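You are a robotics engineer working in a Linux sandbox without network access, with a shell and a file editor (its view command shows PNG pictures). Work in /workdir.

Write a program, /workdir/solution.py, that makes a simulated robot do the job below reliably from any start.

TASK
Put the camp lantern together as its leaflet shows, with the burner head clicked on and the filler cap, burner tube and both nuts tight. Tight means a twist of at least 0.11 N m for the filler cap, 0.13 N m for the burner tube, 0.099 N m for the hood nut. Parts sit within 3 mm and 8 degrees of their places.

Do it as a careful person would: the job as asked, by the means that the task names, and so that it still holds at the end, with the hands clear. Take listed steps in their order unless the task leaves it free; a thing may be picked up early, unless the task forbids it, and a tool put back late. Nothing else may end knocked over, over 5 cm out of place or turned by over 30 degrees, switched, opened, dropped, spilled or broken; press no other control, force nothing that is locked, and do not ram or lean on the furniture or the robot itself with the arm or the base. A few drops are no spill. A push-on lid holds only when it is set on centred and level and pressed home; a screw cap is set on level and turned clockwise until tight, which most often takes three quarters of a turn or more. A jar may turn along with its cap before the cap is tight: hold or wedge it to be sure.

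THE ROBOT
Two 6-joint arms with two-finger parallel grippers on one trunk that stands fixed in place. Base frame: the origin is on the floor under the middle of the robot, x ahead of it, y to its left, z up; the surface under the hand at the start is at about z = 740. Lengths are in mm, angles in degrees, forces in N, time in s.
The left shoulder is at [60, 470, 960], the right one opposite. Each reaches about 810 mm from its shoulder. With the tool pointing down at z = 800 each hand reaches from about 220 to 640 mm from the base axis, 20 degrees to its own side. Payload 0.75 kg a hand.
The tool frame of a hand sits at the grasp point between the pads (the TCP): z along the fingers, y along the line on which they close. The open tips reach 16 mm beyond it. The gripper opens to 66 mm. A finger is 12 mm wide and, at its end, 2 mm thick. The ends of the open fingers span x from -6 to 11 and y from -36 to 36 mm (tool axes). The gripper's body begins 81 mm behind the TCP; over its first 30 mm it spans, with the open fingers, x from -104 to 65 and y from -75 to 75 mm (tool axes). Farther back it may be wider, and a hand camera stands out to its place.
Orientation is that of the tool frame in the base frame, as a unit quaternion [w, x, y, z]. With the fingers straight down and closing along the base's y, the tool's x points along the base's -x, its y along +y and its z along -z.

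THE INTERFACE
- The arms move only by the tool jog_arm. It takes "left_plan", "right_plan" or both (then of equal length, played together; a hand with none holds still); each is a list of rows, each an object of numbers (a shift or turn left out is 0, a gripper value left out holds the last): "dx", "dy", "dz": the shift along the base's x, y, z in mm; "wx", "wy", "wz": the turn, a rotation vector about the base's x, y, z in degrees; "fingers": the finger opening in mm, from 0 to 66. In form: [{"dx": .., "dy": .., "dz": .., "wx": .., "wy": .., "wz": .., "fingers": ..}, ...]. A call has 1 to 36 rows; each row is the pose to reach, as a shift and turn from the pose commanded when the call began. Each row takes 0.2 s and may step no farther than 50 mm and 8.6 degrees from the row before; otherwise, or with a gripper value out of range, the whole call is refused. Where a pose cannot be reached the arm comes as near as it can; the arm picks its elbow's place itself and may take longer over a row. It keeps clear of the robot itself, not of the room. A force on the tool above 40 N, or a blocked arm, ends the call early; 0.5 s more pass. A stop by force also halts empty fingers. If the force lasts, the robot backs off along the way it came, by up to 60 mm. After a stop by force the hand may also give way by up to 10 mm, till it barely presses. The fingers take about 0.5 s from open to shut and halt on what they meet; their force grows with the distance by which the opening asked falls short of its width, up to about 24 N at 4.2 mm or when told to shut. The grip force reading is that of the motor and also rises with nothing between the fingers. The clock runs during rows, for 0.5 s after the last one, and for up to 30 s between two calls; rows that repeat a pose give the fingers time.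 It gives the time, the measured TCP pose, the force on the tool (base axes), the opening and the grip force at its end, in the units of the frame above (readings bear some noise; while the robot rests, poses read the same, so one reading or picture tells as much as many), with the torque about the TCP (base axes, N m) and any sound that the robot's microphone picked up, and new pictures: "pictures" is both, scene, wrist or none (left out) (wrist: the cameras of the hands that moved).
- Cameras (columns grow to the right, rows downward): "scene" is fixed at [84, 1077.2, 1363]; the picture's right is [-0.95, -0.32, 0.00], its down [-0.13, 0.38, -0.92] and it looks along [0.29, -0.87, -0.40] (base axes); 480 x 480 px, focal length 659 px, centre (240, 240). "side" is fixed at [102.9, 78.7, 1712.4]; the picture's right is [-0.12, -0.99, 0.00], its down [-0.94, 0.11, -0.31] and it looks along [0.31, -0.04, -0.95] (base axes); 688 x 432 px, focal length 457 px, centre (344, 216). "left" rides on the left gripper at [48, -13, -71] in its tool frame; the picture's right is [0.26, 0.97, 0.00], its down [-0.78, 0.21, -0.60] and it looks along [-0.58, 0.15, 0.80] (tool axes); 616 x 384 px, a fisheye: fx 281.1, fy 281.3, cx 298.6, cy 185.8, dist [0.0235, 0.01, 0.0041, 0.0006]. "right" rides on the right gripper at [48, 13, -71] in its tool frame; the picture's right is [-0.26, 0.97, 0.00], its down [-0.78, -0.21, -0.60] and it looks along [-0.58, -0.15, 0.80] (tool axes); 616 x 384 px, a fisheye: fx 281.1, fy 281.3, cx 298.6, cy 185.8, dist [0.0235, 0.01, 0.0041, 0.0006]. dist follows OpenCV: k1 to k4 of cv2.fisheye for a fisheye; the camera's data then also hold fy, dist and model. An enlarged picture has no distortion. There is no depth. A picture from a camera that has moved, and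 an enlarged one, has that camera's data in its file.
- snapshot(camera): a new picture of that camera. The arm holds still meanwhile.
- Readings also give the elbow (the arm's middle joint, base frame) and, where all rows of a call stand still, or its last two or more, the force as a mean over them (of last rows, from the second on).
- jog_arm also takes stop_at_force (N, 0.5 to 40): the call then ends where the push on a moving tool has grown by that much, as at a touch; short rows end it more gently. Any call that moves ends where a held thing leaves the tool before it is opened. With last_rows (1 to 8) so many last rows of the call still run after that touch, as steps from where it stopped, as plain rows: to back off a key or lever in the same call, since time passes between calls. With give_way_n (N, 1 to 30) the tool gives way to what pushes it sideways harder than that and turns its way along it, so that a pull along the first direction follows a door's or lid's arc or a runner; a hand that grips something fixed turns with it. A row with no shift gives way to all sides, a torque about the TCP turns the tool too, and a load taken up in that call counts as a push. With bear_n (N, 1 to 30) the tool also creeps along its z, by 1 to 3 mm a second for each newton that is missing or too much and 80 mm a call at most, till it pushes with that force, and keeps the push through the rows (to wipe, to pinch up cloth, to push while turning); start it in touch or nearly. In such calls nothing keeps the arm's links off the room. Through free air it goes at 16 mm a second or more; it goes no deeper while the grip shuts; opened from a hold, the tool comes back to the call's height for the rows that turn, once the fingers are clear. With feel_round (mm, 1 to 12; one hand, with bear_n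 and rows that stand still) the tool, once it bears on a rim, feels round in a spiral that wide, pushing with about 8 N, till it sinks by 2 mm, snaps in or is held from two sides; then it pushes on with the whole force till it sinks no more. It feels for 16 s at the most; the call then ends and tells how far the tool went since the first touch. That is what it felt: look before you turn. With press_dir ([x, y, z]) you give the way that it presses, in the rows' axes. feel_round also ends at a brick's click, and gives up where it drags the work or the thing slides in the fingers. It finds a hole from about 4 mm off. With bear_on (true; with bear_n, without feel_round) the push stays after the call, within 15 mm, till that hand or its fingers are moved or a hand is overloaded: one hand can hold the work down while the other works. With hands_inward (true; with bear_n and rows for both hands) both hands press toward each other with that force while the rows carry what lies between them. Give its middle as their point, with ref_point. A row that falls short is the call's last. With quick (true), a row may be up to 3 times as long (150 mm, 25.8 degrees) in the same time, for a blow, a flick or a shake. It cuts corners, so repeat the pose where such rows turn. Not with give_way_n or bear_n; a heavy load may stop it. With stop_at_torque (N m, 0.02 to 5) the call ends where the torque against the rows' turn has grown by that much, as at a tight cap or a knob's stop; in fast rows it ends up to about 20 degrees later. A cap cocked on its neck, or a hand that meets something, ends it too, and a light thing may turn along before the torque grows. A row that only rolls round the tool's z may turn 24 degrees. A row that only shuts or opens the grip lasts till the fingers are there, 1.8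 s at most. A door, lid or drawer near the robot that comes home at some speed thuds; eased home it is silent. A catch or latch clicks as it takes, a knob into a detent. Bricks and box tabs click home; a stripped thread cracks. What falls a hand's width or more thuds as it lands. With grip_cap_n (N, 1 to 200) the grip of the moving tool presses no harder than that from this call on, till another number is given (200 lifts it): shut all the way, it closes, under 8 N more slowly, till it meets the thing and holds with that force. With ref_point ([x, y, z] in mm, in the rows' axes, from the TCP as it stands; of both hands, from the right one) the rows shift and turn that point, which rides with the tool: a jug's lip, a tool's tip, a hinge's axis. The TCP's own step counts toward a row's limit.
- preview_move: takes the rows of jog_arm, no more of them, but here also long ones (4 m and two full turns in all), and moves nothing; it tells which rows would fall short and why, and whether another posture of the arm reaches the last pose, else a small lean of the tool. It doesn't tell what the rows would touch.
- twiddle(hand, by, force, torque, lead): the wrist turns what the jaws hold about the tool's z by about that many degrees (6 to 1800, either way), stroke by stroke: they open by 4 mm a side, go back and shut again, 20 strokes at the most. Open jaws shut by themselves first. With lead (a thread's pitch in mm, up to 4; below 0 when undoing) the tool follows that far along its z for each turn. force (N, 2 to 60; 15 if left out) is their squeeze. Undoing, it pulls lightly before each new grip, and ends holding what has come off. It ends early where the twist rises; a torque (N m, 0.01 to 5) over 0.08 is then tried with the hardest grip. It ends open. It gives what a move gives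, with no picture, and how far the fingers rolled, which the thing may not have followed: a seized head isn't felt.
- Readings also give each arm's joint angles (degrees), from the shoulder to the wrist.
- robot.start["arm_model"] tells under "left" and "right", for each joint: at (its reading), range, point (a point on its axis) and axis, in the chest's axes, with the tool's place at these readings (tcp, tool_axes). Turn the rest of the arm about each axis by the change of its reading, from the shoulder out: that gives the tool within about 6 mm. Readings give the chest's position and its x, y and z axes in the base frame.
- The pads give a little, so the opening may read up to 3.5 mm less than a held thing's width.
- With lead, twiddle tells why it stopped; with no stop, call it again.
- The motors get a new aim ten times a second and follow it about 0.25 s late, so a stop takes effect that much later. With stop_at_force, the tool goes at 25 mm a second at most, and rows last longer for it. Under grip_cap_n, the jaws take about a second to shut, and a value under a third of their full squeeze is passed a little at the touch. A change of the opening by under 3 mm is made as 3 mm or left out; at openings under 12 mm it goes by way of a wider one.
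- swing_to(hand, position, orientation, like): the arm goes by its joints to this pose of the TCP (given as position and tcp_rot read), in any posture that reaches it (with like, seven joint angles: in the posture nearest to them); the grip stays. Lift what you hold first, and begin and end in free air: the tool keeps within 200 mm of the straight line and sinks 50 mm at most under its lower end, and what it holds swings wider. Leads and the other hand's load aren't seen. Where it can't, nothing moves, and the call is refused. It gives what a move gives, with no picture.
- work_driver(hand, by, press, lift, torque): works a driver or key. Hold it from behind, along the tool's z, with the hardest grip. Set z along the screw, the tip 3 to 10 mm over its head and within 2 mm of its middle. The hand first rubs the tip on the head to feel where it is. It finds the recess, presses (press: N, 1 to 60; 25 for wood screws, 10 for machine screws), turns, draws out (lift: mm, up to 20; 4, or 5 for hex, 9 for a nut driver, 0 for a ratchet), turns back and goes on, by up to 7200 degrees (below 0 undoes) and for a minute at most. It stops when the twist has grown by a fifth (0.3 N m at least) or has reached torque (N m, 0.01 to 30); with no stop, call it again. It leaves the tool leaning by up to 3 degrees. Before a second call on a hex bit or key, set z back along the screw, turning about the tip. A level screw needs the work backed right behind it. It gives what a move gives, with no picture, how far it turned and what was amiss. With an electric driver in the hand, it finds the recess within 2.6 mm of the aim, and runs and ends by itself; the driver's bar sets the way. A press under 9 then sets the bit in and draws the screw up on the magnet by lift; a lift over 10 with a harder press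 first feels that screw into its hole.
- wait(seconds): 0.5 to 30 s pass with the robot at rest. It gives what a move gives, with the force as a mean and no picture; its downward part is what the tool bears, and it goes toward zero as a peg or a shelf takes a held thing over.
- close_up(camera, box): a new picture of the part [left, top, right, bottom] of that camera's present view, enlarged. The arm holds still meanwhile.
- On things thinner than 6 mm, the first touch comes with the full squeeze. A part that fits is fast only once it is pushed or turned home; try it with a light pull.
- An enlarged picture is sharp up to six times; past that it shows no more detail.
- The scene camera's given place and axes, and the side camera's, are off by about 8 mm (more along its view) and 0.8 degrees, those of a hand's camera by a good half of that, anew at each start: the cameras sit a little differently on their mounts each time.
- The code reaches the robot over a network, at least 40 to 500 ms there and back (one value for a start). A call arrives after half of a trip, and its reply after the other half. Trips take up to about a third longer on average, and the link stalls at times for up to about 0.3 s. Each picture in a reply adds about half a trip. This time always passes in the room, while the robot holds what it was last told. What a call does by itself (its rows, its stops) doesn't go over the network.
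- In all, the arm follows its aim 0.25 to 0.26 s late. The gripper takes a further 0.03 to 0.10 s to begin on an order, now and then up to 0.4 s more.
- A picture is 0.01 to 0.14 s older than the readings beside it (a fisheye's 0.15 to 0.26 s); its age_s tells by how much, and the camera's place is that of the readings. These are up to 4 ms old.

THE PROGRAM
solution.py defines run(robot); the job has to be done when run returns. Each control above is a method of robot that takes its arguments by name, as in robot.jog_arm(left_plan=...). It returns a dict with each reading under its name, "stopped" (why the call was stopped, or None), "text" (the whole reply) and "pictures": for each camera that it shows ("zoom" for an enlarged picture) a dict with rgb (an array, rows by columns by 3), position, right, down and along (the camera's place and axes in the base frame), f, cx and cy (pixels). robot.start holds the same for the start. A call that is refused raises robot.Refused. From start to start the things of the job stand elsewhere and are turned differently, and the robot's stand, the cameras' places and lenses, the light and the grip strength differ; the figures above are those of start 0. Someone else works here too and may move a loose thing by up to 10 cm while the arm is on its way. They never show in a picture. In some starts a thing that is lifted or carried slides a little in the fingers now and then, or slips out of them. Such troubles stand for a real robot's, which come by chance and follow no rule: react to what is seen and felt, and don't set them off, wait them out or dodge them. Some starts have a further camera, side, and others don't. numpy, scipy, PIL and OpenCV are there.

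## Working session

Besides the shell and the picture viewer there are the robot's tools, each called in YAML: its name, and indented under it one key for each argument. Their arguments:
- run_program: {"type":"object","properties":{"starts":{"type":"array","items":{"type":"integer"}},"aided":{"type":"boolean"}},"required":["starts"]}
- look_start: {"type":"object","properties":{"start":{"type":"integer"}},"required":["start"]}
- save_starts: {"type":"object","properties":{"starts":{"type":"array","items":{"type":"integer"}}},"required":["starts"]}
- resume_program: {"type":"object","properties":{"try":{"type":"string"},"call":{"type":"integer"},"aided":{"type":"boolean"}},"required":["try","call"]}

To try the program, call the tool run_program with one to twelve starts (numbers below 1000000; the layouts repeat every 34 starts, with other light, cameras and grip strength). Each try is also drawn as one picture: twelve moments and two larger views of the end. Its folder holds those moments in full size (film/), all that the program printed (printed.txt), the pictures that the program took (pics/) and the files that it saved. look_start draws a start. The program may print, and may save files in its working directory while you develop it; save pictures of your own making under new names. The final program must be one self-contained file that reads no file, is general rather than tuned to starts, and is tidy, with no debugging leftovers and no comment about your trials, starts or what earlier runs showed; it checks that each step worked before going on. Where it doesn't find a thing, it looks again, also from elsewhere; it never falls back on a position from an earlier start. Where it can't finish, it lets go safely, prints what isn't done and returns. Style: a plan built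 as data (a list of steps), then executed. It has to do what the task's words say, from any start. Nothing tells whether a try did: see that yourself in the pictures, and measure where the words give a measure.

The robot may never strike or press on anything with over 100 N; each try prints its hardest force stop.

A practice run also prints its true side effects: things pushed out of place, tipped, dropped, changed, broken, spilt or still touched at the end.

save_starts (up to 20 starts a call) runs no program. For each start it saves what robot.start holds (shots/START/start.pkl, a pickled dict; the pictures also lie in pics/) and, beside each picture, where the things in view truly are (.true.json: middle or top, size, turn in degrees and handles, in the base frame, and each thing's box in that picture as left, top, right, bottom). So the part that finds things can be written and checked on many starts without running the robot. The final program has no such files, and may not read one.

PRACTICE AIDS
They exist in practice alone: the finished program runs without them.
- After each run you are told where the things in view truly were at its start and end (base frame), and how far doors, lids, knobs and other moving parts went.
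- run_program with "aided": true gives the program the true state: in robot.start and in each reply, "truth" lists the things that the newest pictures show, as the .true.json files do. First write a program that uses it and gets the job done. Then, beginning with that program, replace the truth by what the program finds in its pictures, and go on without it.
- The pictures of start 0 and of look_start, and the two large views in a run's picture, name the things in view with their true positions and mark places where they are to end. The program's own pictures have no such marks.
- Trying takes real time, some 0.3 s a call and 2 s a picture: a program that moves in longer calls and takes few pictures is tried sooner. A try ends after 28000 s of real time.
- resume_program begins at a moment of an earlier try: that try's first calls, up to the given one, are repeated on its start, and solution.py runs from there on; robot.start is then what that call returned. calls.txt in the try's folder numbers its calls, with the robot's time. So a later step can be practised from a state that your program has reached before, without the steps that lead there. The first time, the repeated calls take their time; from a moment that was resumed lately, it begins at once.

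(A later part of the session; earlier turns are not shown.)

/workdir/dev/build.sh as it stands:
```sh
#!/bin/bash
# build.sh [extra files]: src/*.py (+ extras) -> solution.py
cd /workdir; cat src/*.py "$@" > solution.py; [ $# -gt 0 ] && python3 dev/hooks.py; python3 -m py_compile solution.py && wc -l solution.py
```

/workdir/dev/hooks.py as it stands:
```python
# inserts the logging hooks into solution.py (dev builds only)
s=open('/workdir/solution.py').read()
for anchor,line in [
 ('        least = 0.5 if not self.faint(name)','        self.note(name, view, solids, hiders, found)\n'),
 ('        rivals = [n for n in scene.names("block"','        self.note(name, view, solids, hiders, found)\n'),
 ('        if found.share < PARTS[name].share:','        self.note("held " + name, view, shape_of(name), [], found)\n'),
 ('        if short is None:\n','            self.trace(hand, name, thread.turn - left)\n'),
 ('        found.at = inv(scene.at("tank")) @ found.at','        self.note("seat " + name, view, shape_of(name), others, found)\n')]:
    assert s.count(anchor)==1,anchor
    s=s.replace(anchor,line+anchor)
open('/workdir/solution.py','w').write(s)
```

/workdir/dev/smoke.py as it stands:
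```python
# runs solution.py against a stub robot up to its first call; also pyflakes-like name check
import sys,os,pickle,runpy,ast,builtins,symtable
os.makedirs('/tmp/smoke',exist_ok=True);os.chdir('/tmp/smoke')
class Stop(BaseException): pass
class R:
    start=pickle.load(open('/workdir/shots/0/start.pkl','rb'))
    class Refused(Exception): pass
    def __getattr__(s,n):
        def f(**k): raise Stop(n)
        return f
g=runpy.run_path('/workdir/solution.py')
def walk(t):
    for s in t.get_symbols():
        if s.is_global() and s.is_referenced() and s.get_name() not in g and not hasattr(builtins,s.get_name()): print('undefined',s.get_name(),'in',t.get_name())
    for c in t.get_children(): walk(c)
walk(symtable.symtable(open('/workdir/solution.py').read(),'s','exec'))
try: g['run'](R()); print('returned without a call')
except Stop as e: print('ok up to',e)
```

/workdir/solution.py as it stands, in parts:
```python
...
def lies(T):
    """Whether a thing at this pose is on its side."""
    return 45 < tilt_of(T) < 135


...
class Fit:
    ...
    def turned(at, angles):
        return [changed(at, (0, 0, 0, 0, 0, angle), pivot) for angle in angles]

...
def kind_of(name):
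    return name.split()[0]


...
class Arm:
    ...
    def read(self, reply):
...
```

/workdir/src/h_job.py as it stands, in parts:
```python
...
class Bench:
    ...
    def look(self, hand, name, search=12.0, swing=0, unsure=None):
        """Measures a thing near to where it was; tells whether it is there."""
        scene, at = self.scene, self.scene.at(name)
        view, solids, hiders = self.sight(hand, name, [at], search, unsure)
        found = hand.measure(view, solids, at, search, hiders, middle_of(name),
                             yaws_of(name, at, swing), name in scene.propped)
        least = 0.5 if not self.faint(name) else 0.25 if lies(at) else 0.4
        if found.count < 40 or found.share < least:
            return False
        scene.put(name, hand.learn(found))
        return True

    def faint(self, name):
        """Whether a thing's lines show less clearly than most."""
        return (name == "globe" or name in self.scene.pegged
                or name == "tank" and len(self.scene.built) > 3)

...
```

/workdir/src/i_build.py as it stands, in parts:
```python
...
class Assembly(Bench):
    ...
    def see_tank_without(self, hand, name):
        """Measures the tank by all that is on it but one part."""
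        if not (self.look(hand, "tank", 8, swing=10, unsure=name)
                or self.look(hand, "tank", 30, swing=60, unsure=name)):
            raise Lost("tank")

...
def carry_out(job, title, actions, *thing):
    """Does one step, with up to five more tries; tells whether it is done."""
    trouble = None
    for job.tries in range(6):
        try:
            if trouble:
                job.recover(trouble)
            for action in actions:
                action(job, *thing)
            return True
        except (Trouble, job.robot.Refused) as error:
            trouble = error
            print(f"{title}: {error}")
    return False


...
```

```bash
cd /workdir; cat src/d_arm.py src/e_hand.py
```

```text
# ---------------------------------------------------------------- the arms

class Trouble(Exception):
    """A step that did not work."""


class Lost(Trouble):
    """A thing is not where it was thought to be."""

    def __init__(self, name, message="the {} is not where it was"):
        super().__init__(message.format(name))
        self.name = name


def pointing(tcp, heading, lean=0.0, roll=0.0):
    """A tool pose: the fingers lean from straight down toward the heading; without
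    roll they close across the heading and the camera is on the near side."""
    T = np.eye(4)
    T[:3, :3] = spin("z", heading) @ spin("y", 180.0 - lean) @ spin("z", roll)
    T[:3, 3] = tcp
    return T


class Links:
    """The kinematics of an arm.  Its angles are the waist's, the upper arm's from
    upright, the elbow's bend, the forearm's roll, the wrist's bend and the hand's roll."""

    def __init__(self, start, side):
        model = start["arm_model"][side]
        shoulder, elbow, wrist = np.array(model["point"])[[1, 3, 5]]
        self.shoulder = start["chest position"] + shoulder @ np.array(start["chest axes"])
        self.upper, self.fore = norm(elbow - shoulder), norm(wrist - elbow)
        self.hand = norm(model["tcp"] - wrist)

    def chain(self, q):
        """The tool's pose, and each joint's axis and a point on it."""
        waist = spin("z", q[0])
        upper = waist @ spin("y", q[1])
        fore = upper @ spin("y", q[2]) @ spin("z", q[3])
        elbow = self.shoulder + self.upper * upper[:, 2]
        wrist = elbow + self.fore * fore[:, 2]
        T = np.eye(4)
        T[:3, :3] = fore @ spin("y", q[4]) @ spin("z", q[5])
        T[:3, 3] = wrist + self.hand * T[:3, 2]
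        axes = np.array([waist[:, 2], waist[:, 1], waist[:, 1], fore[:, 2], fore[:, 1], T[:3, 2]])
        return T, axes, np.array([self.shoulder, self.shoulder, elbow, wrist, wrist, wrist])

    def pose(self, q):
        return self.chain(q)[0]

    def rates(self, q, point):
        """How a point that rides with the tool shifts and turns for a degree of each joint."""
        _, axes, points = self.chain(q)
        return np.c_[np.radians(np.cross(axes, point - points)), axes].T

    def angles(self, T):
        """The angles for a pose; the elbow is straight where it is out of reach."""
        w = T[:3, 3] - self.hand * T[:3, 2] - self.shoulder
        cos = (w @ w - self.upper ** 2 - self.fore ** 2) / (2 * self.upper * self.fore)
        bend = np.arccos(np.clip(cos, -1, 1))
        lift = (np.arctan2(norm(w[:2]), w[2])
                - np.arctan2(self.fore * np.sin(bend), self.upper + self.fore * np.cos(bend)))
        q = np.degrees([np.arctan2(w[1], w[0]), lift, bend])
        R = (spin("z", q[0]) @ spin("y", q[1] + q[2])).T @ T[:3, :3]
        return np.r_[q, np.degrees([np.arctan2(R[1, 2], R[0, 2]), np.arccos(R[2, 2].clip(-1, 1)),
                                    np.arctan2(R[2, 1], -R[2, 0])])]

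    @staticmethod
    def room(q):
        """By how many degrees the angles keep clear of the limits and of straight joints."""
        return min(80.3 - q[1], q[2] - 12, 160 - q[2], 100 - abs(q[3]), q[4] - 10, 122 - q[4],
                   170 - abs(q[5]))


class Arm:
    """An arm with soft joints.  Each joint trails its aim by up to its PLAY, so a move
    aims past its goal by that much, and the readings are used to correct what is left."""

    PLAY = np.array([0.10, 1.22, 0.28, 0.14, 0.14, 0.08])
    STIFFNESS = 1.2     # N for each mm by which the shoulder aims into what it presses on

    def __init__(self, robot, side):
        self.robot, self.side = robot, side
        self.links = Links(robot.start, side)
        self.offsets, self.snapped = np.zeros(6), False
        self.read(robot.start)
        self.aim, self.sag, self.tracked = self.q.copy(), np.array([0, -0.3, -0.5, 0, 0, 0]), True

    def read(self, reply):
        w, *xyz = reply[self.side + "_tcp_rot"]
        turn = Rotation.from_quat([*xyz, w]).as_rotvec(degrees=True)
        self.q = self.links.angles(pose(reply[self.side + "_position"], turn))
        self.gap = reply[self.side + "_finger_gap"]
        self.force = np.array(reply[self.side + "_contact_force"])
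        self.torque = np.array(reply[self.side + "_torque"])
        self.reply = reply
        self.snapped |= any(sound in reply["text"] for sound in ("snap", "click"))

    @property
    def tool(self):
        """Where the tool is thought to be."""
        return self.links.pose(self.q + self.offsets)

    def angles(self, T):
        """The readings at which the tool has this pose."""
        return self.links.angles(T) - self.offsets

    def raised(self, tool, height):
        """The angles that hold the tool this high, nearer to the shoulder if need be."""
        tool = pose((0, 0, max(height - tool[2, 3], 0))) @ tool
        inward = unit((self.links.shoulder - tool[:3, 3]) * (1, 1, 0))
        return next((q for q in (self.angles(pose(d * inward) @ tool) for d in range(0, 150, 3))
                     if q[2] > 15 and q[4] < 122), self.angles(tool))

    def send(self, aims, gap=None, **options):
        """Takes the motors' aims through these angles, and then the fingers to a gap."""
        steps = [self.aim]
        for aim in aims:
            step = inv(self.links.pose(steps[-1])) @ self.links.pose(aim)
            count = int(max(norm(step[:3, 3]) / 42, norm(turn_of(step)) / 7.8)) + 1
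            steps += list(np.linspace(steps[-1], aim, count + 1)[1:])
        for first in range(1, len(steps), 35):
            base, rows = self.links.pose(self.aim + self.sag), []
            for aim in steps[first:first + 35]:
                T = self.links.pose(aim + self.sag)
                change = np.r_[T[:3, 3] - base[:3, 3], turn_of(T @ inv(base))]
                rows.append(dict(zip(("dx", "dy", "dz", "wx", "wy", "wz"), change.tolist())))
            if gap is not None and first + 35 >= len(steps):
                rows.append({**rows[-1], "fingers": float(gap)})
            self.read(self.robot.jog_arm(**{self.side + "_plan": rows}, **options))
            self.aim = aim
            if self.reply["stopped"] or "out of reach" in self.reply["text"]:
                self.aim, self.tracked = self.q.copy(), False
                raise Trouble(self.reply["stopped"] or "out of reach")

    def follow(self, path, loaded=False):
        """Leads the joints along a path of readings, with their play taken up."""
        before, lag, aims = self.q, self.aim - self.q, []
        for last, q in zip([self.q, *path], path):
            lag = np.where(abs(q - last) > 0.01, np.sign(q - last) * self.PLAY, lag)
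            aims += [q + lag] if aims else [last + lag, q + lag]
        self.send(aims + aims[-1:])
        if not loaded:
            self.find_aim(before, lag, range(6))

    def find_aim(self, before, lag, joints):
        """Joints that have just moved freely show where their aims truly lie."""
        moved = ((self.q - before) * np.sign(lag) > 0.15) | (abs(self.q - before) > 2)
        lag = np.where(moved, lag, (self.aim - self.q).clip(-self.PLAY, self.PLAY))
        off = np.where(np.isin(range(6), joints), self.q + lag - self.aim, 0)
        self.aim, self.sag = self.aim + off, (self.sag - self.tracked * off).clip(-3, 3)
        self.tracked |= moved[1:5].all()

    def line(self, target, pace=25.0, loaded=False):
        """Moves the tool straight to a pose, by pace mm a row at the most."""
        here = self.tool
        shift, turn = target[:3, 3] - here[:3, 3], turn_of(inv(here) @ target)
        count = int(max(norm(shift) / pace, norm(turn) / 7)) + 1
        path = [self.angles(pose(t * shift) @ here @ pose(turn=t * turn))
                for t in np.arange(1, count + 1) / count]
        if min(self.links.room(q) for q in path) < -4:
            raise Trouble("out of reach")
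        self.follow(path, loaded)

    def slack(self):
        """The aim at which the arm stays where it is and presses on nothing."""
        return self.q + (self.aim - self.q).clip(-0.8 * self.PLAY, 0.8 * self.PLAY)

    def roll(self, angle, force=None):
        """Turns the tool about its own axis, pressing it down with about this force."""
        aim = self.aim.copy()
        if force is not None:
            rate = abs(self.links.rates(self.q, self.tool[:3, 3])[2, 1])
            aim[1] = self.q[1] + self.PLAY[1] + force / self.STIFFNESS / rate
        self.send([aim, aim + np.eye(6)[5] * angle])

    def twist(self):
        """The torque with which the tool is turned clockwise."""
        return -self.torque @ self.tool[:3, 2]

    def error(self, target, point=(0, 0, 0)):
        """The shift of a point of the tool, and the turn, that are missing to a pose."""
        return apply(target, point) - apply(self.tool, point), turn_of(target @ inv(self.tool))

    def steer(self, point, goal, slack=0.3):
        """One step that lowers a point of the tool to a goal by waist, shoulder and wrist.
        If something stops it above the goal, the shoulder presses it there lightly."""
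        before, here, lag = self.q, apply(self.tool, point), self.aim - self.q
        J = self.links.rates(self.q + self.offsets, here)[:3]
        wrist = max((3, 4), key=lambda k: abs(np.linalg.det(J[:2, [0, k]])))
        sink = np.linalg.solve(J[:, [0, 1, wrist]], goal - here)[1]
        likely = np.clip(sink, 0, 2 / abs(J[2, 1])) * (lag[1] < self.PLAY[1] + 0.22)
        step = np.zeros(6)
        step[[0, wrist]] = np.linalg.solve(J[:2, [0, wrist]], (goal - here - likely * J[:, 1])[:2])
        step *= abs(step) * norm(J.T) > slack
        lag = np.where(step != 0, np.sign(step) * self.PLAY, lag)
        step[1], lag[1] = sink, self.PLAY[1]
        self.send([self.q + lag + step] * 2)
        self.find_aim(before, lag, [0, wrist])

    def alight(self, target, point, across=0.7):
        """Brings a point of the tool from above to where it lies at a pose."""
        shift, turn = self.error(target, point)
        if not -7 < shift[2] < 2.5 or norm(turn) > 1.6 or norm(shift[:2]) > 5:
            if shift[2] > -7:
                self.line(pose((0, 0, 9)) @ target, 5)
            self.line(pose((0, 0, 3)) @ target, 4)
        for _ in range(6):
            shift, _ = self.error(target, point)
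            if norm(shift[:2]) < across and shift[2] > -1.3:
                break
            self.steer(point, apply(target, point) + (0, 0, 0.5))


# --------------------------------------------------------------- the hands

TIPS = (0, 0, 14)


def both_fingers(points, gap):
    return [(np.array(points, float) + (0, gap / 2, 0)) * (1, side, 1) for side in (1, -1)]


def finger_lines(gap):
    front, back, notch = (8.1, -0.12, 16.2), (-1.9, -0.12, 16.2), (1.85, 1.67, -1.5)
    ends = [(front, back), (back, (-15.8, 3.76, -22.2)), (front, (13.6, 2.75, -12.2)),
            ((8.1, 1.7, 16.2), (13.6, 14.4, -12.2)), (notch, (4.9, 3.25, -17.2)),
            (notch, (-5.65, 3.76, -22.2))]
    return [Lines(e) for e in both_fingers(ends, gap)]


def finger_bodies(gap):
    corners = (box((8.6, -2.4), (-0.5, 2.3), (16.7,)) + box((21, -26), (6, 24), (-40,))
               + box((29, -29), (6, 26), (-52,)) + box((29, -29), (6, 26), (-62,)))
    return [Hull(c, plain=True) for c in both_fingers(corners, gap)]


class Hand(Arm):
    """An arm with its fingers and its camera.  The offsets of its joints are learnt
    from things that are known to stand upright at a known height."""

    def __init__(self, robot, side):
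        super().__init__(robot, side)
        self.lens = robot.start["pictures"][side]
        self.camera = inv(self.links.pose(self.q)) @ camera_pose(self.lens)
        self.sign = 1 if side == "left" else -1
        self.mount, self.measured = np.eye(4), False
        self.holds, self.held, self.resting = None, None, False
        back = np.linalg.inv(self.links.rates(self.q, self.tool[:3, 3]))
        self.vague = back @ spread(4, 4, 4, 2, 2, 2) @ back.T + 0.1 * np.eye(6)
        self.doubt, self.learnt_at = self.vague, self.q

    def load(self):
        return [Placed(shape_of(self.holds), self.tool @ self.held)] if self.holds else []

    def picture(self, data):
        at = self.links.pose(self.q) @ self.camera
        at[:3, :3] = camera_pose(data)[:3, :3]
        picture = Picture(data, self.tool @ self.mount @ inv(self.links.pose(self.q)) @ at,
                          [Placed(finger_bodies(self.gap), self.tool)])
        picture.tool = self.tool
        return picture

    def outlook(self, hiders=()):
        """The wide view as it is now, for telling what a picture would show."""
        return Picture(self.lens, self.tool @ self.mount @ self.camera,
                       [Placed(finger_bodies(self.gap), self.tool), *hiders])

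    def snapshot(self):
        self.read(self.robot.wait(seconds=0.5))
        return self.picture(self.robot.snapshot(camera=self.side)["pictures"][self.side])

    def zoom(self, points):
        """An enlarged picture round these points."""
        self.read(self.robot.wait(seconds=0.5))
        view = self.outlook()
        pixels = view.project(points).clip(0, view.size)
        least = max(90, view.size[0] * view.scale(np.mean(points, 0)) / 8)
        size = min(max(np.ptp(pixels, axis=0).max(), least), view.size[1] - 2)
        corner = ((pixels.min(0) + pixels.max(0) - size) / 2).clip(0, view.size - size - 1)
        frame = [int(v) for v in (*corner, *(corner.astype(int) + size))]
        return self.picture(self.robot.close_up(camera=self.side, box=frame)["pictures"]["zoom"])

    def grip(self, gap, **options):
        self.send([self.slack()] * 2, gap, **options)

    def find_fingers(self):
        """Measures where the fingers truly lie in the camera's view, half shut and open."""
        found = []
        for gap in (30, 66):
            self.grip(gap)
            lines = finger_lines(self.gap)
            ends = np.vstack([line.ends for line in lines]).reshape(-1, 3)
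            view = self.zoom(apply(self.tool, np.vstack([ends + 8, ends - 8])))
            view.screens, tool = [], view.tool
            best = fit(view, lines, tool, spread(4, 4, 4, 0.1, 0.1, 0.1), 12)
            found.append(change(np.eye(4), inv(best.at) @ tool))
            if best.share < 0.5:
                return
        if norm(found[0] - found[1]) < 3:
            self.mount, self.measured = changed(self.mount, np.mean(found, 0)), True

    def measure(self, view, solids, guess, search, others, pivot, yaws, propped=False):
        """Fits a thing whose height and tilt are known, unless it is propped on something.
        A round one is given no yaws."""
        travel = min(norm((self.q - self.learnt_at)[:5]) / 150, 0.4)
        self.doubt, self.learnt_at = self.doubt + self.vague * (travel ** 2 + 0.001), self.q
        J = self.links.rates(self.q + self.offsets, apply(guess, pivot))
        rise, tip = (8, 5) if propped else (0.85, 1.5) if lies(guess) else (0.15, 0.1)
        swing = max(np.ptp(yaws), 6) if len(yaws) else 0.1
        doubt = J @ self.doubt @ J.T + spread(60, 60, rise, tip, tip, swing)
        found = fit(view, solids, guess, doubt, search, others, pivot, yaws)
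        found.gain = -self.doubt @ J.T @ np.linalg.inv(doubt)
        found.step, found.gained = change(guess, found.at, pivot), doubt - found.doubt
        found.pivot, found.guess, found.propped = pivot, guess, propped
        return found

    def learn(self, found):
        """Takes a measurement into the joints' offsets; gives the thing's pose."""
        before = self.tool
        self.offsets = self.offsets + found.gain @ found.step
        self.doubt = self.doubt - found.gain @ found.gained @ found.gain.T
        at = self.tool @ inv(before) @ found.at
        return at if found.propped else settled(at, found.guess, found.pivot)
```

```bash
cd /workdir; python3 - <<'E'
import re
def sub(f,a,b):
    s=open(f).read(); assert s.count(a)==1,(f,a); open(f,'w').write(s.replace(a,b))
sub('src/i_build.py','''        """Measures the tank by all that is on it but one part."""
        if not (self.look(hand, "tank", 8, swing=10, unsure=name)
                or self.look(hand, "tank", 30, swing=60, unsure=name)):
''','''        """Measures the tank by all that is on it but one part.  A nut is not left out:
        it is held by its rod, and from above little else shows how the tank is turned."""
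        unsure = None if kind_of(name) == "nut" else name
        if not (self.look(hand, "tank", 8, swing=10, unsure=unsure)
                or self.look(hand, "tank", 30, swing=60, unsure=unsure)):
''')
sub('src/h_job.py','''        least = 0.5 if not self.faint(name) else 0.25 if lies(at) else 0.4
''','''        strict = not self.faint(name) or name == "tank" and swing <= 10
        least = 0.5 if strict else 0.25 if lies(at) else 0.4
''')
sub('dev/hooks.py',"'        least = 0.5 if not self.faint(name)'","'        strict = not self.faint(name)'")
sub('src/i_build.py','except (Trouble, job.robot.Refused) as error:','except (Trouble, ValueError, job.robot.Refused) as error:')
E
dev/build.sh && python3 dev/smoke.py 2>&1 | tail -8; awk 'length>100' solution.py | wc -l; grep -n "print(\|open(\|import " solution.py
```

```text
2038 solution.py
undefined radius in top
undefined count in top
undefined k in top
ok up to jog_arm
0
8:import copy
9:import itertools
10:from dataclasses import dataclass
11:from functools import lru_cache
13:import cv2
14:import numpy as np
15:from scipy.sparse import coo_matrix, csgraph
16:from scipy.spatial import ConvexHull, cKDTree
17:from scipy.spatial.transform import Rotation
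2027:            print(f"{title}: {error}")
2035:            print("Not done: " + "; ".join(title for title, *_ in PLAN[k:]))
```

```bash
cd /workdir; cat src/b_vision.py src/c_shapes.py src/f_search.py
```

```text
# ------------------------------------------------------------------ shapes

class Lathe:
    """A turned solid.  Its outline of (r, z) runs with the solid on the left;
    a third value of 0 marks a corner that shows no line of its own."""

    def __init__(self, outline, at=(0, 0), sides=True):
        self.rz = np.array([p[:2] for p in outline], float)
        self.sharp = np.array([len(p) < 3 and p[0] > 0 for p in outline])
        self.at = np.array([*at, 0.0])
        self.sides = sides
        run = unit(np.diff(self.rz, axis=0))
        self.normal = np.c_[run[:, 1], -run[:, 0]]

    def edges(self, eye, step):
        """Points, tangents and outward normals of the lines seen from eye."""
        eye = eye - self.at
        far, toward = np.hypot(eye[0], eye[1]) + 1e-9, np.arctan2(eye[1], eye[0])
        (r, z), (nr, nz) = self.rz.T, self.normal.T
        closed = np.allclose(self.rz[0], self.rz[-1])
        found = []
        for j in range(len(r) - closed):
            if r[j] <= 0:
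                continue
            beside = [k % len(nr) for k in (j - 1, j) if closed or 0 <= k < len(nr)]
            a = np.linspace(0, 2 * np.pi, max(12, int(2 * np.pi * r[j] / step)), False)
            facing = sum(nr[k] * (far * np.cos(a) - r[j]) + nz[k] * (eye[2] - z[j]) > 0
                         for k in beside)
            a = toward + a[facing >= 1 if self.sharp[j] else facing == len(beside) - 1]
            c, s, one = np.cos(a), np.sin(a), np.ones(len(a))
            n = unit(self.normal[beside].sum(0))
            if self.sharp[j] or len(beside) == 2:
                found.append(np.c_[r[j] * c, r[j] * s, z[j] * one, -s, c, 0 * one,
                                   n[0] * c, n[0] * s, n[1] * one])
        for k in np.flatnonzero((nr > 0.05) & self.sides):
            cos = (r[k] - nz[k] * (eye[2] - z[k]) / nr[k]) / far
            count = int(round(norm(self.rz[k + 1] - self.rz[k]) / step))
            if abs(cos) >= 1 or count == 0:
                continue
            t = (np.arange(count)[:, None] + 0.5) / count
            rr, zz = (self.rz[k] + t * (self.rz[k + 1] - self.rz[k])).T
            for a in (toward + np.arccos(cos), toward - np.arccos(cos)):
                c, s = np.cos(a), np.sin(a)
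                rest = [-nz[k] * c, -nz[k] * s, nr[k], nr[k] * c, nr[k] * s, nz[k]]
                found.append(np.c_[rr * c, rr * s, zz, np.tile(rest, (count, 1))])
        found = np.vstack(found + [np.zeros((0, 9))])
        found[:, :3] += self.at
        return found

    def skin(self):
        """Points all over the surface."""
        rings = [a + t * (b - a) for a, b in zip(self.rz, self.rz[1:])
                 for t in np.linspace(0, 1, int(norm(b - a) / 6) + 1, False)]
        return self.at + [(r * np.cos(a), r * np.sin(a), z) for r, z in [*rings, self.rz[-1]]
                          for a in np.linspace(0, 2 * np.pi, int(r) + 3, False)]

    def hides(self, points, eye):
        """Whether the solid lies between each point and the eye."""
        p, d = points - self.at, eye - points
        (r, z), (nr, nz) = self.rz.T, self.normal.T
        level = nr * r[:-1] + nz * z[:-1]
        u, v = level - nz * p[:, 2:], -nz * d[:, 2:]
        a = nr ** 2 * (d[:, :2] ** 2).sum(1)[:, None] - v * v
        b = nr ** 2 * (p[:, :2] * d[:, :2]).sum(1)[:, None] - u * v
        c = nr ** 2 * (p[:, :2] ** 2).sum(1)[:, None] - u * u
        square = b * b - a * c
        a = np.where(abs(a) < 1e-9, 1e-9, a)
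        hit = np.zeros(len(p), bool)
        for sign in (-1, 1):
            t = (-b + sign * np.sqrt(np.maximum(square, 0))) / a
            radius = np.hypot(p[:, :1] + t * d[:, :1], p[:, 1:2] + t * d[:, 1:2])
            dr, dz = radius - r[:-1], p[:, 2:] + t * d[:, 2:] - z[:-1]
            along = (nr * dz - nz * dr) / norm(np.diff(self.rz, axis=0))
            hit |= ((t > 0) & (t < 1) & (along >= 0) & (along <= 1)
                    & (abs(nr * dr + nz * dz) < 0.01)).any(1)
        return hit


class Lines:
    """Straight lines on a surface that faces the given way."""

    def __init__(self, ends, normal=(0, 0, 1)):
        self.ends = np.array(ends, float).reshape(-1, 2, 3)
        self.normals = np.broadcast_to(np.array(normal, float), (len(self.ends), 3))

    def edges(self, eye, step):
        found = [np.zeros((0, 9))]
        for (a, b), n in zip(self.ends, self.normals):
            count = int(round(norm(b - a) / step))
            t = (np.arange(count)[:, None] + 0.5) / max(count, 1)
            found.append(np.c_[a + t * (b - a), np.tile([*unit(b - a), *n], (count, 1))])
        return np.vstack(found)

    def skin(self):
        return self.edges(None, 5.0)[:, :3]

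    def hides(self, points, eye):
        return np.zeros(len(points), bool)


class Hull(Lines):
    """The convex solid round some corners; a plain one shows no lines."""

    def __init__(self, corners, plain=False):
        hull = ConvexHull(corners)
        self.planes, self.corners = hull.equations, hull.points[hull.vertices]
        ends, normals = [], []
        for i, others in enumerate([] if plain else hull.neighbors):
            for k, j in enumerate(others):
                if i < j and self.planes[i, :3] @ self.planes[j, :3] < 0.9:
                    ends.append(hull.points[np.delete(hull.simplices[i], k)])
                    normals.append(unit(self.planes[i, :3] + self.planes[j, :3]))
        super().__init__(ends, np.reshape(normals, (-1, 3)))

    def hides(self, points, eye):
        height = points @ self.planes[:, :3].T + self.planes[:, 3]
        rate = (eye - points) @ self.planes[:, :3].T + 1e-12
        t = -height / rate
        return (np.where(rate < 0, t, 0).max(1).clip(0)
                < np.where(rate > 0, t, 1).min(1).clip(None, 1))


class Placed:
    """Some solids at a pose, as one solid; a clear one hides nothing."""

    def __init__(self, solids, at=np.eye(4), lines=True, clear=False):
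        self.solids, self.at, self.lines, self.clear = solids, at, lines, clear

    def outlines(self, eye, step):
        """The edges of each simple solid in it."""
        eye, found = apply(inv(self.at), eye), []
        for solid in self.solids if self.lines else []:
            found += (solid.outlines(eye, step) if isinstance(solid, Placed)
                      else [solid.edges(eye, step)])
        return [np.c_[apply(self.at, e[:, :3]), e[:, 3:6] @ self.at[:3, :3].T,
                      e[:, 6:] @ self.at[:3, :3].T] for e in found]

    def skin(self):
        return apply(self.at, np.vstack([solid.skin() for solid in self.solids]))

    def hides(self, points, eye):
        back = inv(self.at)
        points, eye = apply(back, points), apply(back, eye)
        hidden = np.zeros(len(points), bool)
        for solid in [] if self.clear else self.solids:
            hidden[~hidden] = solid.hides(points[~hidden], eye)
        return hidden


def box(x, y, z):
    return [(a, b, c) for a in x for b in y for c in z]


# ---------------------------------------------------------------- pictures

def camera_pose(data):
    T = np.eye(4)
    T[:3, :3] = Rotation.from_matrix(
        np.c_[data["right"], data["down"], data["along"]]).as_matrix()
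    T[:3, 3] = data["position"]
    return T


class Picture:
    """A picture, its lens, its camera's pose and the solids that ride with it."""

    PAD = 40

    def __init__(self, data, at, screens=()):
        self.maps = {}
        self.rgb = np.asarray(data["rgb"])
        self.image = np.sqrt(self.rgb.astype(np.float32) + 8) * 16
        self.f = np.array([data["f"], data.get("fy", data["f"])], float)
        self.centre = np.array([data["cx"], data["cy"]], float) - 0.5
        self.dist = data.get("dist")
        self.at, self.eye, self.screens = at, at[:3, 3], list(screens)
        self.size = np.array(self.rgb.shape[1::-1])

    def by_blueness(self):
        """The same picture with glass standing out from wood."""
        other = copy.copy(self)
        r, g, b = np.moveaxis(cv2.GaussianBlur(self.rgb.astype(np.float32), (0, 0), 0.8), -1, 0)
        other.maps = {}
        other.image = np.dstack([500 * (b - r) / (b + r + 30), 4 * np.sqrt(g + 8)])
        return other

    def project(self, points):
        p = apply(inv(self.at), points)
        if self.dist is None:
            return self.centre + self.f * p[..., :2] / np.maximum(p[..., 2:], 1.0)
        off = np.maximum(norm(p[..., :2]), 1e-9)
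        a = np.arctan2(off, p[..., 2])
        bent = a * np.polyval([*self.dist[::-1], 1.0], a * a)
        return self.centre + self.f * p[..., :2] * (bent / off)[..., None]

    def holds(self, pixels, margin=3):
        return ((pixels > margin) & (pixels < self.size - 1 - margin)).all(-1)

    def shows(self, points):
        """The share of these points that are in the picture and not behind the fingers."""
        seen = self.holds(self.project(points))
        for screen in self.screens:
            seen &= ~screen.hides(points, self.eye)
        return seen.mean()

    def scale(self, point):
        """Pixels per mm at a point."""
        return norm(self.project(point + self.at[:3, 0]) - self.project(point))

    def colours(self, pixels, image=None):
        grid = np.asarray(pixels, np.float32).reshape(len(pixels), -1, 2)
        return cv2.remap(self.image if image is None else image, grid, None, cv2.INTER_LINEAR,
                         borderMode=cv2.BORDER_REPLICATE).reshape(*np.shape(pixels)[:-1], -1)

    def visible_edges(self, thing, others=(), spacing=5.0):
        """The points and tangents of a placed thing's lines that this picture shows,
        and weights that give its small features their due."""
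        lines = thing.outlines(self.eye, spacing / self.scale(thing.at[:3, 3]))
        e = np.vstack([np.c_[line, np.full(len(line), k)] for k, line in enumerate(lines)])
        e = e[self.holds(self.project(e[:, :3]))]
        for solid in [thing, *others, *self.screens]:
            clear = e[:, :3] + 0.12 * e[:, 6:9] + 0.6 * unit(self.eye - e[:, :3])
            e = e[~solid.hides(clear, self.eye)]
        owner = e[:, 9].astype(int)
        weights = np.bincount(owner).clip(25)[owner] ** -0.5
        return e[:, :3], e[:, 3:6], weights / max(weights.sum(), 1e-9)

    def across(self, points, tangents):
        """The pixels of points on lines, and the unit normals of these lines there."""
        pixels = self.project(points)
        run = unit(self.project(points + 0.05 * tangents) - pixels)
        return pixels, np.c_[-run[:, 1], run[:, 0]]

    def steps(self, pixels, normals, reach, stride=1.0):
        """How strongly the colour changes across a line, at offsets along each normal."""
        offsets = np.arange(-reach - 1, reach + 2) * stride
        grid = (pixels[:, None, None] + offsets[:, None, None] * normals[:, None, None]
                + np.array([-2, -1, 0, 1, 2.0])[:, None] * (normals[:, None, None, ::-1] * (1, -1)))
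        line = self.colours(grid).mean(2)
        return norm(line[:, 2:] - line[:, :-2])

    def edge_maps(self, k):
        """For twelve directions, where the picture, k times smaller, has such an edge."""
        if k not in self.maps:
            small = cv2.resize(self.image, None, fx=1 / k, fy=1 / k, interpolation=cv2.INTER_AREA)
            small = cv2.GaussianBlur(small, (0, 0), 0.7)
            gx, gy = (cv2.Sobel(small, cv2.CV_32F, a, 1 - a) / 4 for a in (1, 0))
            self.maps[k] = []
            for a in np.arange(12, dtype=np.float32) * np.pi / 12:
                c, s = np.cos(a), np.sin(a)
                g = np.maximum(norm(c * gx + s * gy) - 1.5 * norm(c * gy - s * gx), 0)
                self.maps[k].append(np.pad(cv2.GaussianBlur(g / (g + 14), (0, 0), 0.9), self.PAD))
        return self.maps[k]


# ---------------------------------------------------------- fitting shapes

def shifted(picture, thing, doubt, search, others=()):
    """The pose within search mm of a placed thing's at which its lines match best,
    and how well they do."""
    points, tangents, weights = picture.visible_edges(thing, others, 7.0)
    if len(points) < 8:
        return 0.0, thing.at
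    middle = points.mean(0)
    reach = search * picture.scale(middle)
    k = max(1, round(reach / 24))
    r, maps = int(reach / k) + 1, picture.edge_maps(k)
    pixels, normals = picture.across(points, tangents)
    ways = np.round(np.arctan2(normals[:, 1], normals[:, 0]) / np.pi * 12).astype(int) % 12
    cells = np.round((pixels + 0.5) / k - 0.5).astype(int) + Picture.PAD
    score = sum(weight * maps[way][y - r:y + r + 1, x - r:x + r + 1]
                for weight, way, (x, y) in zip(weights, ways, cells))
    shift = (np.array(np.unravel_index(score.argmax(), score.shape))[::-1] - r) * k
    J = (picture.project(middle + 0.01 * np.eye(3)) - picture.project(middle)).T / 0.01
    gain = doubt[:3, :3] @ J.T
    return score.max(), pose(gain @ np.linalg.solve(J @ gain + 1e-3 * np.eye(2), shift)) @ thing.at


def nearest_edges(picture, pixels, normals, reach):
    """For each point of a line: the offset of the likeliest edge, and its weight."""
    r = int(np.ceil(reach)) + 1
    g = picture.steps(pixels, normals, r)
    peak = (g[:, 1:-1] >= g[:, :-2]) & (g[:, 1:-1] > g[:, 2:])
    firm = g[:, 1:-1] ** 2 / (g[:, 1:-1] ** 2 + 10.0 ** 2)
    score = peak * firm * np.exp(-0.5 * (np.arange(1 - r, r) / (0.7 * reach)) ** 2)
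    best, rows = score.argmax(1), np.arange(len(g))
    a, b, c = (g[rows, best + i] for i in range(3))
    offset = best + 1 - r + (0.5 * (a - c) / np.minimum(a - 2 * b + c, -1e-6)).clip(-0.5, 0.5)
    return offset, firm[rows, best] * peak[rows, best]


def spread(*deviations):
    """The covariance of independent errors: shifts along x, y, z and turns round them."""
    return np.diag(np.square(deviations, dtype=float))


def change(before, after, pivot=(0, 0, 0)):
    """The shift of a thing's pivot and its turn between two poses."""
    return np.r_[apply(after, pivot) - apply(before, pivot), turn_of(after @ inv(before))]


def changed(at, by, pivot=(0, 0, 0)):
    centre = apply(at, pivot)
    return pose(centre + by[:3], by[3:]) @ pose(-centre) @ at


def settled(at, model, pivot):
    """The pose nearest to at that has the tilt and the height of the model."""
    shift = change(model, at, pivot)[:2]
    return changed(model, (*shift, 0, 0, 0, yaw_of(at) - yaw_of(model)), pivot)


class Fit:
    """A fitted pose and its covariance; the share of the lines in view that lie on edges,
    the same for their worst direction, and the number of their points."""

    def __init__(self, at, doubt, share=0.0, worst=0.0, count=0):
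        self.at, self.doubt, self.share, self.worst, self.count = at, doubt, share, worst, count


def refine(view, solids, at, guess, doubt, others, pivot):
    """Moves the solids from a pose till their lines lie on the picture's edges."""
    stiff = np.linalg.inv(doubt)
    for stage, reach in enumerate((9, 7, 6, 5, 4, 3, 3, 2.5, 2.5, 2.5)):
        if stage in (0, 3, 7):
< truncated lines 328-329 >
...v(at), x), t @ at[:3, :3]
        if len(x) < 12:
            return Fit(at, doubt)
        points = apply(at, x)
        pixels, normals = view.across(points, t @ at[:3, :3].T)
        offset, firm = nearest_edges(view, pixels, normals, reach)
        pull = np.stack([((view.project(points + 0.01 * a) - pixels) * normals).sum(1)
                         for a in np.eye(3)], 1) / 0.01
        J = np.c_[pull, np.radians(np.cross(points - apply(at, pivot), pull))]
        weight = firm * due * min(len(x), 40) / ((0.35 * reach) ** 2 + (0.15 * norm(pull)) ** 2)
        off, move = change(guess, at, pivot), np.zeros(6)
        for _ in range(4):
            w = weight / (1 + ((offset - J @ move) / (0.35 * reach)) ** 2)
            left = np.linalg.inv(J.T * w @ J + stiff)
            move = left @ (J.T * w @ offset - stiff @ off)
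        at = changed(at, move, pivot)
    matched = due * firm * (abs(offset - J @ move) < 1.7)
    shares = np.linalg.solve(normals.T * due @ normals + 0.02 * np.eye(2),
                             normals.T * matched @ normals)
    return Fit(at, left, matched.sum(), np.linalg.eigvals(shares).real.min(), len(x))


def fit(view, solids, guess, doubt, search, others=(), pivot=(0, 0, 0), yaws=()):
    """The pose of the solids that matches a picture best.  doubt is the covariance of the
    guess at the pivot; the search goes so many mm to all sides, and through these yaws."""
    def likeliest(poses, reach, count):
        starts = [shifted(view, Placed(solids, at), doubt, reach, others) for at in poses]
        return [at for _, at in sorted(starts, key=lambda start: -start[0])[:count]]

    def best(starts):
        return max((refine(view, solids, at, guess, doubt, others, pivot) for at in starts),
                   key=lambda f: f.share)

    def turned(at, angles):
        return [changed(at, (0, 0, 0, 0, 0, angle), pivot) for angle in angles]

    def staggered(poses, by):
        return [pose(d * by * ray) @ at for d in depths for at in poses]

    ray = unit(apply(guess, pivot) - view.eye)
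    vague = (ray @ np.linalg.inv(doubt[:3, :3]) @ ray) ** -0.5
    depths = np.arange(-2.4, 2.5, 1.2 if vague > 2 else 2.4) if vague > 0.8 else [0]
    starts = likeliest(turned(guess, yaws), search, 2) if len(yaws) > 1 else [guess]
    found = best(likeliest(staggered(starts, vague), search, 3))
    for _ in range(3):
        starts, before = [found.at], found.share
        if len(yaws):
            starts += likeliest(turned(found.at, {-6, -4, -2, 2, 4, 6, *yaws}), 1.5, 2)
        if len(yaws) and np.ptp(yaws) > 180:
            starts += likeliest(turned(found.at, range(174, 187, 2)), 1.5, 2)
        if vague > 2 and found.share < 0.75:
            starts += likeliest(staggered([found.at], vague / 2), 8, 2)
        found = best(starts)
        if found.share < before + 0.03:
            break
    return found


def fit_propped(view, solids, guesses, others, pivot, yaws):
    """The pose of solids that lean on something, in any direction, near upright guesses."""
    doubt = spread(30, 30, 10, 8, 8, 30 if len(yaws) else 0.1)
    starts = [changed(at, (0, 0, tilt / 2, *(tilt * spin("z", heading)[:2, 0]), 0), pivot)
              for at in guesses for tilt in (14, 30) for heading in range(0, 360, 45)]
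    starts.sort(key=lambda at: -shifted(view, Placed(solids, at), doubt, 25, others)[0])
    return max((fit(view, solids, at, doubt, 25, others, pivot, yaws) for at in starts[:3]),
               key=lambda f: f.share * (f.count >= 80)).at


# -------------------------------------------------------------- the things

TABLE = 740.0
ROD = 37.0      # from the lantern's axis to a rod
PORT = 41.1     # from the tank's axis to the pump bush and to the filler neck
BLOCK = (65, 85, 27)    # a top corner of the block that carries the small parts


def hole(radius, z, at):
    return Lathe([(radius + 0.5, z + 0.01, 0), (radius, z + 0.01), (radius, z - 0.01, 0)], at)


def bore(radius):
    """The start of the outline of a part that is hollow from below."""
    return [(0, 9), (radius, 9, 0), (radius, 0)]


def rim(corners):
    return Lines([(corners[i], corners[i - 1]) for i in range(len(corners))])


SHAPES = {
    "tank": [
        Lathe([(0, 0), (58.8, 0), (58.8, 2, 0), (56.5, 4.9), (56.5, 41.5, 0), (55.6, 45.2, 0),
               (54.4, 48.6, 0), (52.4, 51, 0), (50.6, 52), (23.45, 52), (23.45, 54.9),
               (21.5, 57), (0, 57)]),
        Lathe([(8.35, 52), (8.35, 56.9), (5.45, 56.9), (5.45, 40)], (0, PORT)),
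        Lathe([(8, 52), (8, 60.9), (7, 62), (0, 62)], (0, -PORT)),
        Hull(box((-5.95, 5.95), (-7.95, 7.95), (57, 84.9))
             + box((-4.6, 4.6), (-6.5, 6.5), (87.3,))),
        Lathe([(3.95, 87.3), (3.95, 96.3), (2.95, 98), (0, 98)]),
        Placed([Lathe([(0, 65.5), (10.9, 65.5), (10.9, 71), (0, 71)]),
                Lathe([(2.4, 56.4, 0), (2.4, 65.5)])], pose((0, 0, 35.9), (0, -90, 0)))],
    "block": [Hull(np.multiply(box((-1, 1), (-1, 1), (0, 1)), BLOCK))],
    "plunger": [Lathe([(0, 0), (4.2, 0), (5, 0.8), (5, 5.6), (2.47, 5.6), (2.47, 36.4), (8.2, 36.4),
                       (8.8, 37.1), (8.8, 48.9), (7.85, 50), (0, 50)])],
    "cap": [Lathe([*bore(8.45), (11.85, 0), (11.85, 9.45), (11.85, 12.9), (10.9, 14), (0, 14)])],
    "collar": [Lathe([(23.95, 0), (27, 0), (27, 27.3), (26.65, 27.8), (23.95, 27.8),
                      (23.95, 0)])],
    "frame": [
        Lathe([(0, 0), (43, 0), (43, 3), (32.35, 3), (32.35, 9), (29.6, 9), (29.6, 3), (13, 3),
               (13, 8), (0, 8)]),
        rim([(6.35, 8.35, 8), (-6.35, 8.35, 8), (-6.35, -8.35, 8), (6.35, -8.35, 8)]),
        *(Lathe([(2.3, 3), (2.3, 73.15), (2.3, 84.1), (1.4, 85.1), (0, 85.1)], (0, y))
          for y in (ROD, -ROD))],
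    "tube": [Lathe([*bore(4.3), (8.85, 0), (8.85, 12.5), (6.45, 12.5), (6.45, 22), (4, 22), (4, 27),
                    (3, 28), (0, 28)])],
    "head": [Lathe([*bore(4.4), (12.9, 0), (12.9, 2.8), (12, 3.9, 0), (8, 3.9), (8, 12, 0),
                    (6.45, 14.2), (0, 14.2)])],
    "mantle": [Lathe([*bore(8.5), (11.5, 0), (11.5, 11.6), (11.5, 11.9, 0), (12, 17.6, 0),
                      (10.5, 22.6, 0), (6.2, 26, 0), (2.9, 27, 0), (0, 27)])],
    "globe": [Placed([Lathe([(26.3, 0), (29.1, 0), (29.1, 68), (26.3, 68), (26.3, 0)])],
                     clear=True)],
    "hood": [Lathe([(0, 0), (48, 0), (48, 3), (21, 3), (21, 12.4, 0), (20.2, 13.3, 0),
                    (10, 15.3, 0), (0, 16)]),
             *(hole(3.25, 3, (0, y)) for y in (ROD, -ROD))],
    "nut": [Lathe([(2.75, 0), (5.5, 0), (5.5, 10.3), (7.95, 10.3), (7.95, 20.5), (7.5, 21),
                   (2.75, 21), (2.75, 0)])],
}

# Where the small parts stand on the block.
ON_BLOCK = {"plunger": (-38, 58, 5), "cap": (-38, 0, 27), "tube": (-38, -58, 27),
            "nut 1": (38, 58, 27), "nut 2": (38, 0, 27), "head": (38, -58, 27)}


def kind_of(name):
    return name.split()[0]


def shape_of(name):
    return SHAPES[kind_of(name)]


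@dataclass
class Thread:
    """How a part is screwed down."""
    travel: float           # from where it is set on to its seat
    turn: float             # degrees that this takes
    stroke: float           # degrees that the fingers have room for, to either side
    tight: float            # N m


@dataclass
class Part:
    """How a part is held and where it goes."""
    width: float            # between the fingers
    tips: float             # height of the finger tips over its foot
    seat: tuple             # of its foot on the tank
    gates: tuple            # heights of its foot where it meets a narrow place
    depth: float = 3.0      # by which it sinks past such a place when it is in
    lean: float = 55        # of the hand that sets it on, at the most
    squeeze: float = 200    # of the grip, in N
    share: float = 0.4      # of its lines that show at the least, in the hand or on the tank
    framed: bool = False    # whether the frame, not the tank, sets its place
    keyed: bool = False     # whether it goes on only in line with the rods
    blinds: bool = False    # whether it hides the tank from the camera while it is held
    across: tuple = ()      # turns of the hand against the part that may be used
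    waist: float = 7        # height at which it is taken when it has fallen over
    tumbles: tuple = (90,)  # tilts at which it may come to rest after a fall
    stands: bool = True     # whether it can be stood on its foot
    thread: Thread = None
    clicks: bool = False


NUT = dict(lean=0, framed=True, waist=16, tumbles=(90, 180), thread=Thread(4.3, 2150, 55, 0.099))
PARTS = {
    "tank": Part(16, 62, (0, 0, 0), (), across=(-20, -10, 0, 10, 20), tumbles=()),
    "cap": Part(23.7, 6.5, (0, -PORT, 53), (62,), lean=0, tumbles=(90, 180),
                thread=Thread(4, 1070, 45, 0.11)),
    "plunger": Part(17.6, 39, (0, PORT, 21), (57,), waist=44, tumbles=(84,), stands=False),
    "collar": Part(54, 15, (0, 0, 52), (57,), waist=14),
    "frame": Part(26, 3.8, (0, 0, 80), (98, 86), keyed=True, across=(70, 80, 90, 100, 110),
                  tumbles=()),
    "tube": Part(17.7, 6.5, (0, 0, 88), (98,), lean=0, thread=Thread(5, 1470, 22, 0.13)),
    "head": Part(16, 6.5, (0, 0, 110), (116,), depth=1.3, lean=20, tumbles=(), clicks=True),
    "mantle": Part(23, 7, (0, 0, 114), (124.2,), squeeze=14),
    "globe": Part(58.2, 50, (0, 0, 83), (165, 89), squeeze=16, share=0.22, framed=True, waist=34),
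    "hood": Part(42, 5, (0, 0, 151), (165,), framed=True, keyed=True, blinds=True,
                 across=tuple(range(30, 151, 10)), tumbles=()),
    "nut 1": Part(15.9, 15.5, (0, ROD, 154), (165,), **NUT),
    "nut 2": Part(15.9, 15.5, (0, -ROD, 154), (165,), **NUT),
}


@lru_cache(None)
def skin_of(name):
    points = Placed(shape_of(name)).skin()
    return points[np.unique(np.round(points / 3), axis=0, return_index=True)[1]]


@lru_cache(None)
def length_of(name):
    return Placed(shape_of(name)).skin()[:, 2].max()


def middle_of(name):
    return np.array([0, 0, length_of(name) / 2])


def resting(name, point, yaw=0.0, tilt=0.0):
    """The pose of a thing that rests at a tilt, with its middle over a point."""
    tipped = pose(turn=(0, tilt, 0))
    lowest = apply(tipped, Placed(shape_of(name)).skin())[:, 2].min()
    return upright(point, yaw) @ pose((-apply(tipped, middle_of(name))[0], 0, -lowest)) @ tipped


# ------------------------------------------------------ searching the table

# Tints against the table's (log brightness, red to green, blue to green), and their range.
GREEN = (-0.7, -0.67, 0.02), (0.4, 0.15, 0.15)
GREY = (-0.15, -0.15, 0.3), (0.4, 0.09, 0.1)
BLACK = (-0.7, -0.2, 0.42), (0.5, 0.1, 0.14)
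BRASS = (-0.3, 0.1, -0.85), (0.9, 0.2, 0.35)
WHITE = (0.35, -0.17, 0.33), (0.3, 0.09, 0.1)
SHADE = (-0.9, -0.03, 0.06), (0.3, 0.1, 0.15)
HAZE = (0.08, -0.14, 0.22), (0.25, 0.08, 0.08)

# The height and radius of each thing's patch as seen from above, and its tint.
LOOKS = {"tank": (45, 54, GREEN), "hood": (3, 47, GREEN), "frame": (4, 42, GREY),
         "collar": (24, 25, SHADE), "mantle": (15, 12, WHITE), "globe": (34, 30, HAZE),
         "cap": (11, 12, BRASS), "tube": (12, 9, BRASS), "head": (7, 12, BLACK),
         "plunger": (44, 9, BLACK), "nut": (16, 8, GREY)}


class Chart:
    """A wide picture laid out on a level plane, without the things that are known."""

    CELL = 2.5
    XY = np.stack(np.meshgrid(np.arange(130, 800, CELL), np.arange(-440, 440, CELL)), -1)

    def __init__(self, view, height, known):
        points = np.dstack([self.XY, np.full(self.XY.shape[:2], height)])
        pixels = view.project(points)
        covered = np.zeros(view.rgb.shape[:2], np.uint8)
        for skin in known:
            cv2.fillConvexPoly(covered, cv2.convexHull(view.project(skin).astype(np.int32)), 1)
        self.seen = (view.holds(pixels) & (norm((pixels - view.centre) / view.f) < 1.08)
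                     & (view.colours(pixels, covered)[..., 0] == 0))
        for screen in view.screens:
            self.seen[self.seen] = ~screen.hides(points[self.seen], view.eye)
        logs = view.colours(pixels, np.log(view.rgb.astype(np.float32) + 6))
        r, g, b = np.moveaxis(logs, -1, 0)
        self.tints = np.dstack([(r + g + b) / 3, r - g, b - g])
        self.wood = self.seen & (r - b > 0.3) & (r - g > 0.05) & (g > 3.8)
        self.tints -= np.median(self.tints[self.wood], 0) if self.wood.any() else 0

    def mean(self, values, inner, outer, side=0):
        """The mean of what is seen in a ring round each place, or in its half to one side."""
        n = int(outer / self.CELL) + 1
        way = (np.arange(-n, n + 1) + 1j * np.arange(-n, n + 1)[:, None]) * self.CELL
        ring = ((abs(way) >= inner) & (abs(way) < outer) & ((way * side).real >= 0))
        return cv2.filter2D((values * self.seen).astype(np.float32), -1,
                            (ring / ring.sum()).astype(np.float32), borderType=cv2.BORDER_CONSTANT)

    def patches(self, radius, colour):
        """How much each place looks like a round patch of this colour with wood all round,
        or at least stands out from what is round it."""
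        ring = radius + 6, 1.3 * radius + 14
        like = np.exp(-0.5 * (((self.tints - colour[0]) / colour[1]) ** 2).sum(-1))
        bare = np.min([(self.mean(self.wood * (1 - like), *ring, side) + 0.04)
                       / (self.mean(1, *ring, side) + 0.1) for side in (1, -1, 1j, -1j)], 0)
        inside, outside = self.mean(1, 0, radius), self.mean(1, *ring) + 1e-3
        contrast, clutter = 0, 0
        for tint in np.moveaxis(self.tints / (0.35, 0.07, 0.12), -1, 0):
            ground = self.mean(tint, *ring) / outside
            clutter += self.mean(tint ** 2, *ring) / outside - ground ** 2
            contrast += (self.mean(tint ** 2, 0, radius) - 2 * ground * self.mean(tint, 0, radius)
                         + ground ** 2 * inside)
        return (self.mean(like, 0, radius) * bare
                + 0.5 * outside * contrast / (contrast + 2 * clutter + 4))


def candidates(view, members, known, count=4):
    """The likeliest places and yaws in a wide picture for a group of things,
    given as their names and their places in the group."""
    patches = []
    for name, at in members.items():
        height, radius, colour = LOOKS[kind_of(name)]
        patches.append((Chart(view, TABLE + at[2] + height, known).patches(radius, colour), at))

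    def centred(score, offset):
        return np.roll(score, np.rint(-offset[:2] / Chart.CELL).astype(int), (1, 0))

    yaws = np.arange(0, 360, 5 if len(members) > 1 else 360)
    scores = [np.mean([centred(score, spin("z", yaw) @ at) for score, at in patches], 0)
              for yaw in yaws]
    score, best = np.max(scores, 0), np.argmax(scores, 0)
    for _ in range(count):
        k = np.unravel_index(score.argmax(), score.shape)
        if score[k] > 0.2:
            yield np.array([*Chart.XY[k], TABLE]), yaws[best[k]]
        score[norm(Chart.XY - Chart.XY[k]) < radius + 12] = 0
```

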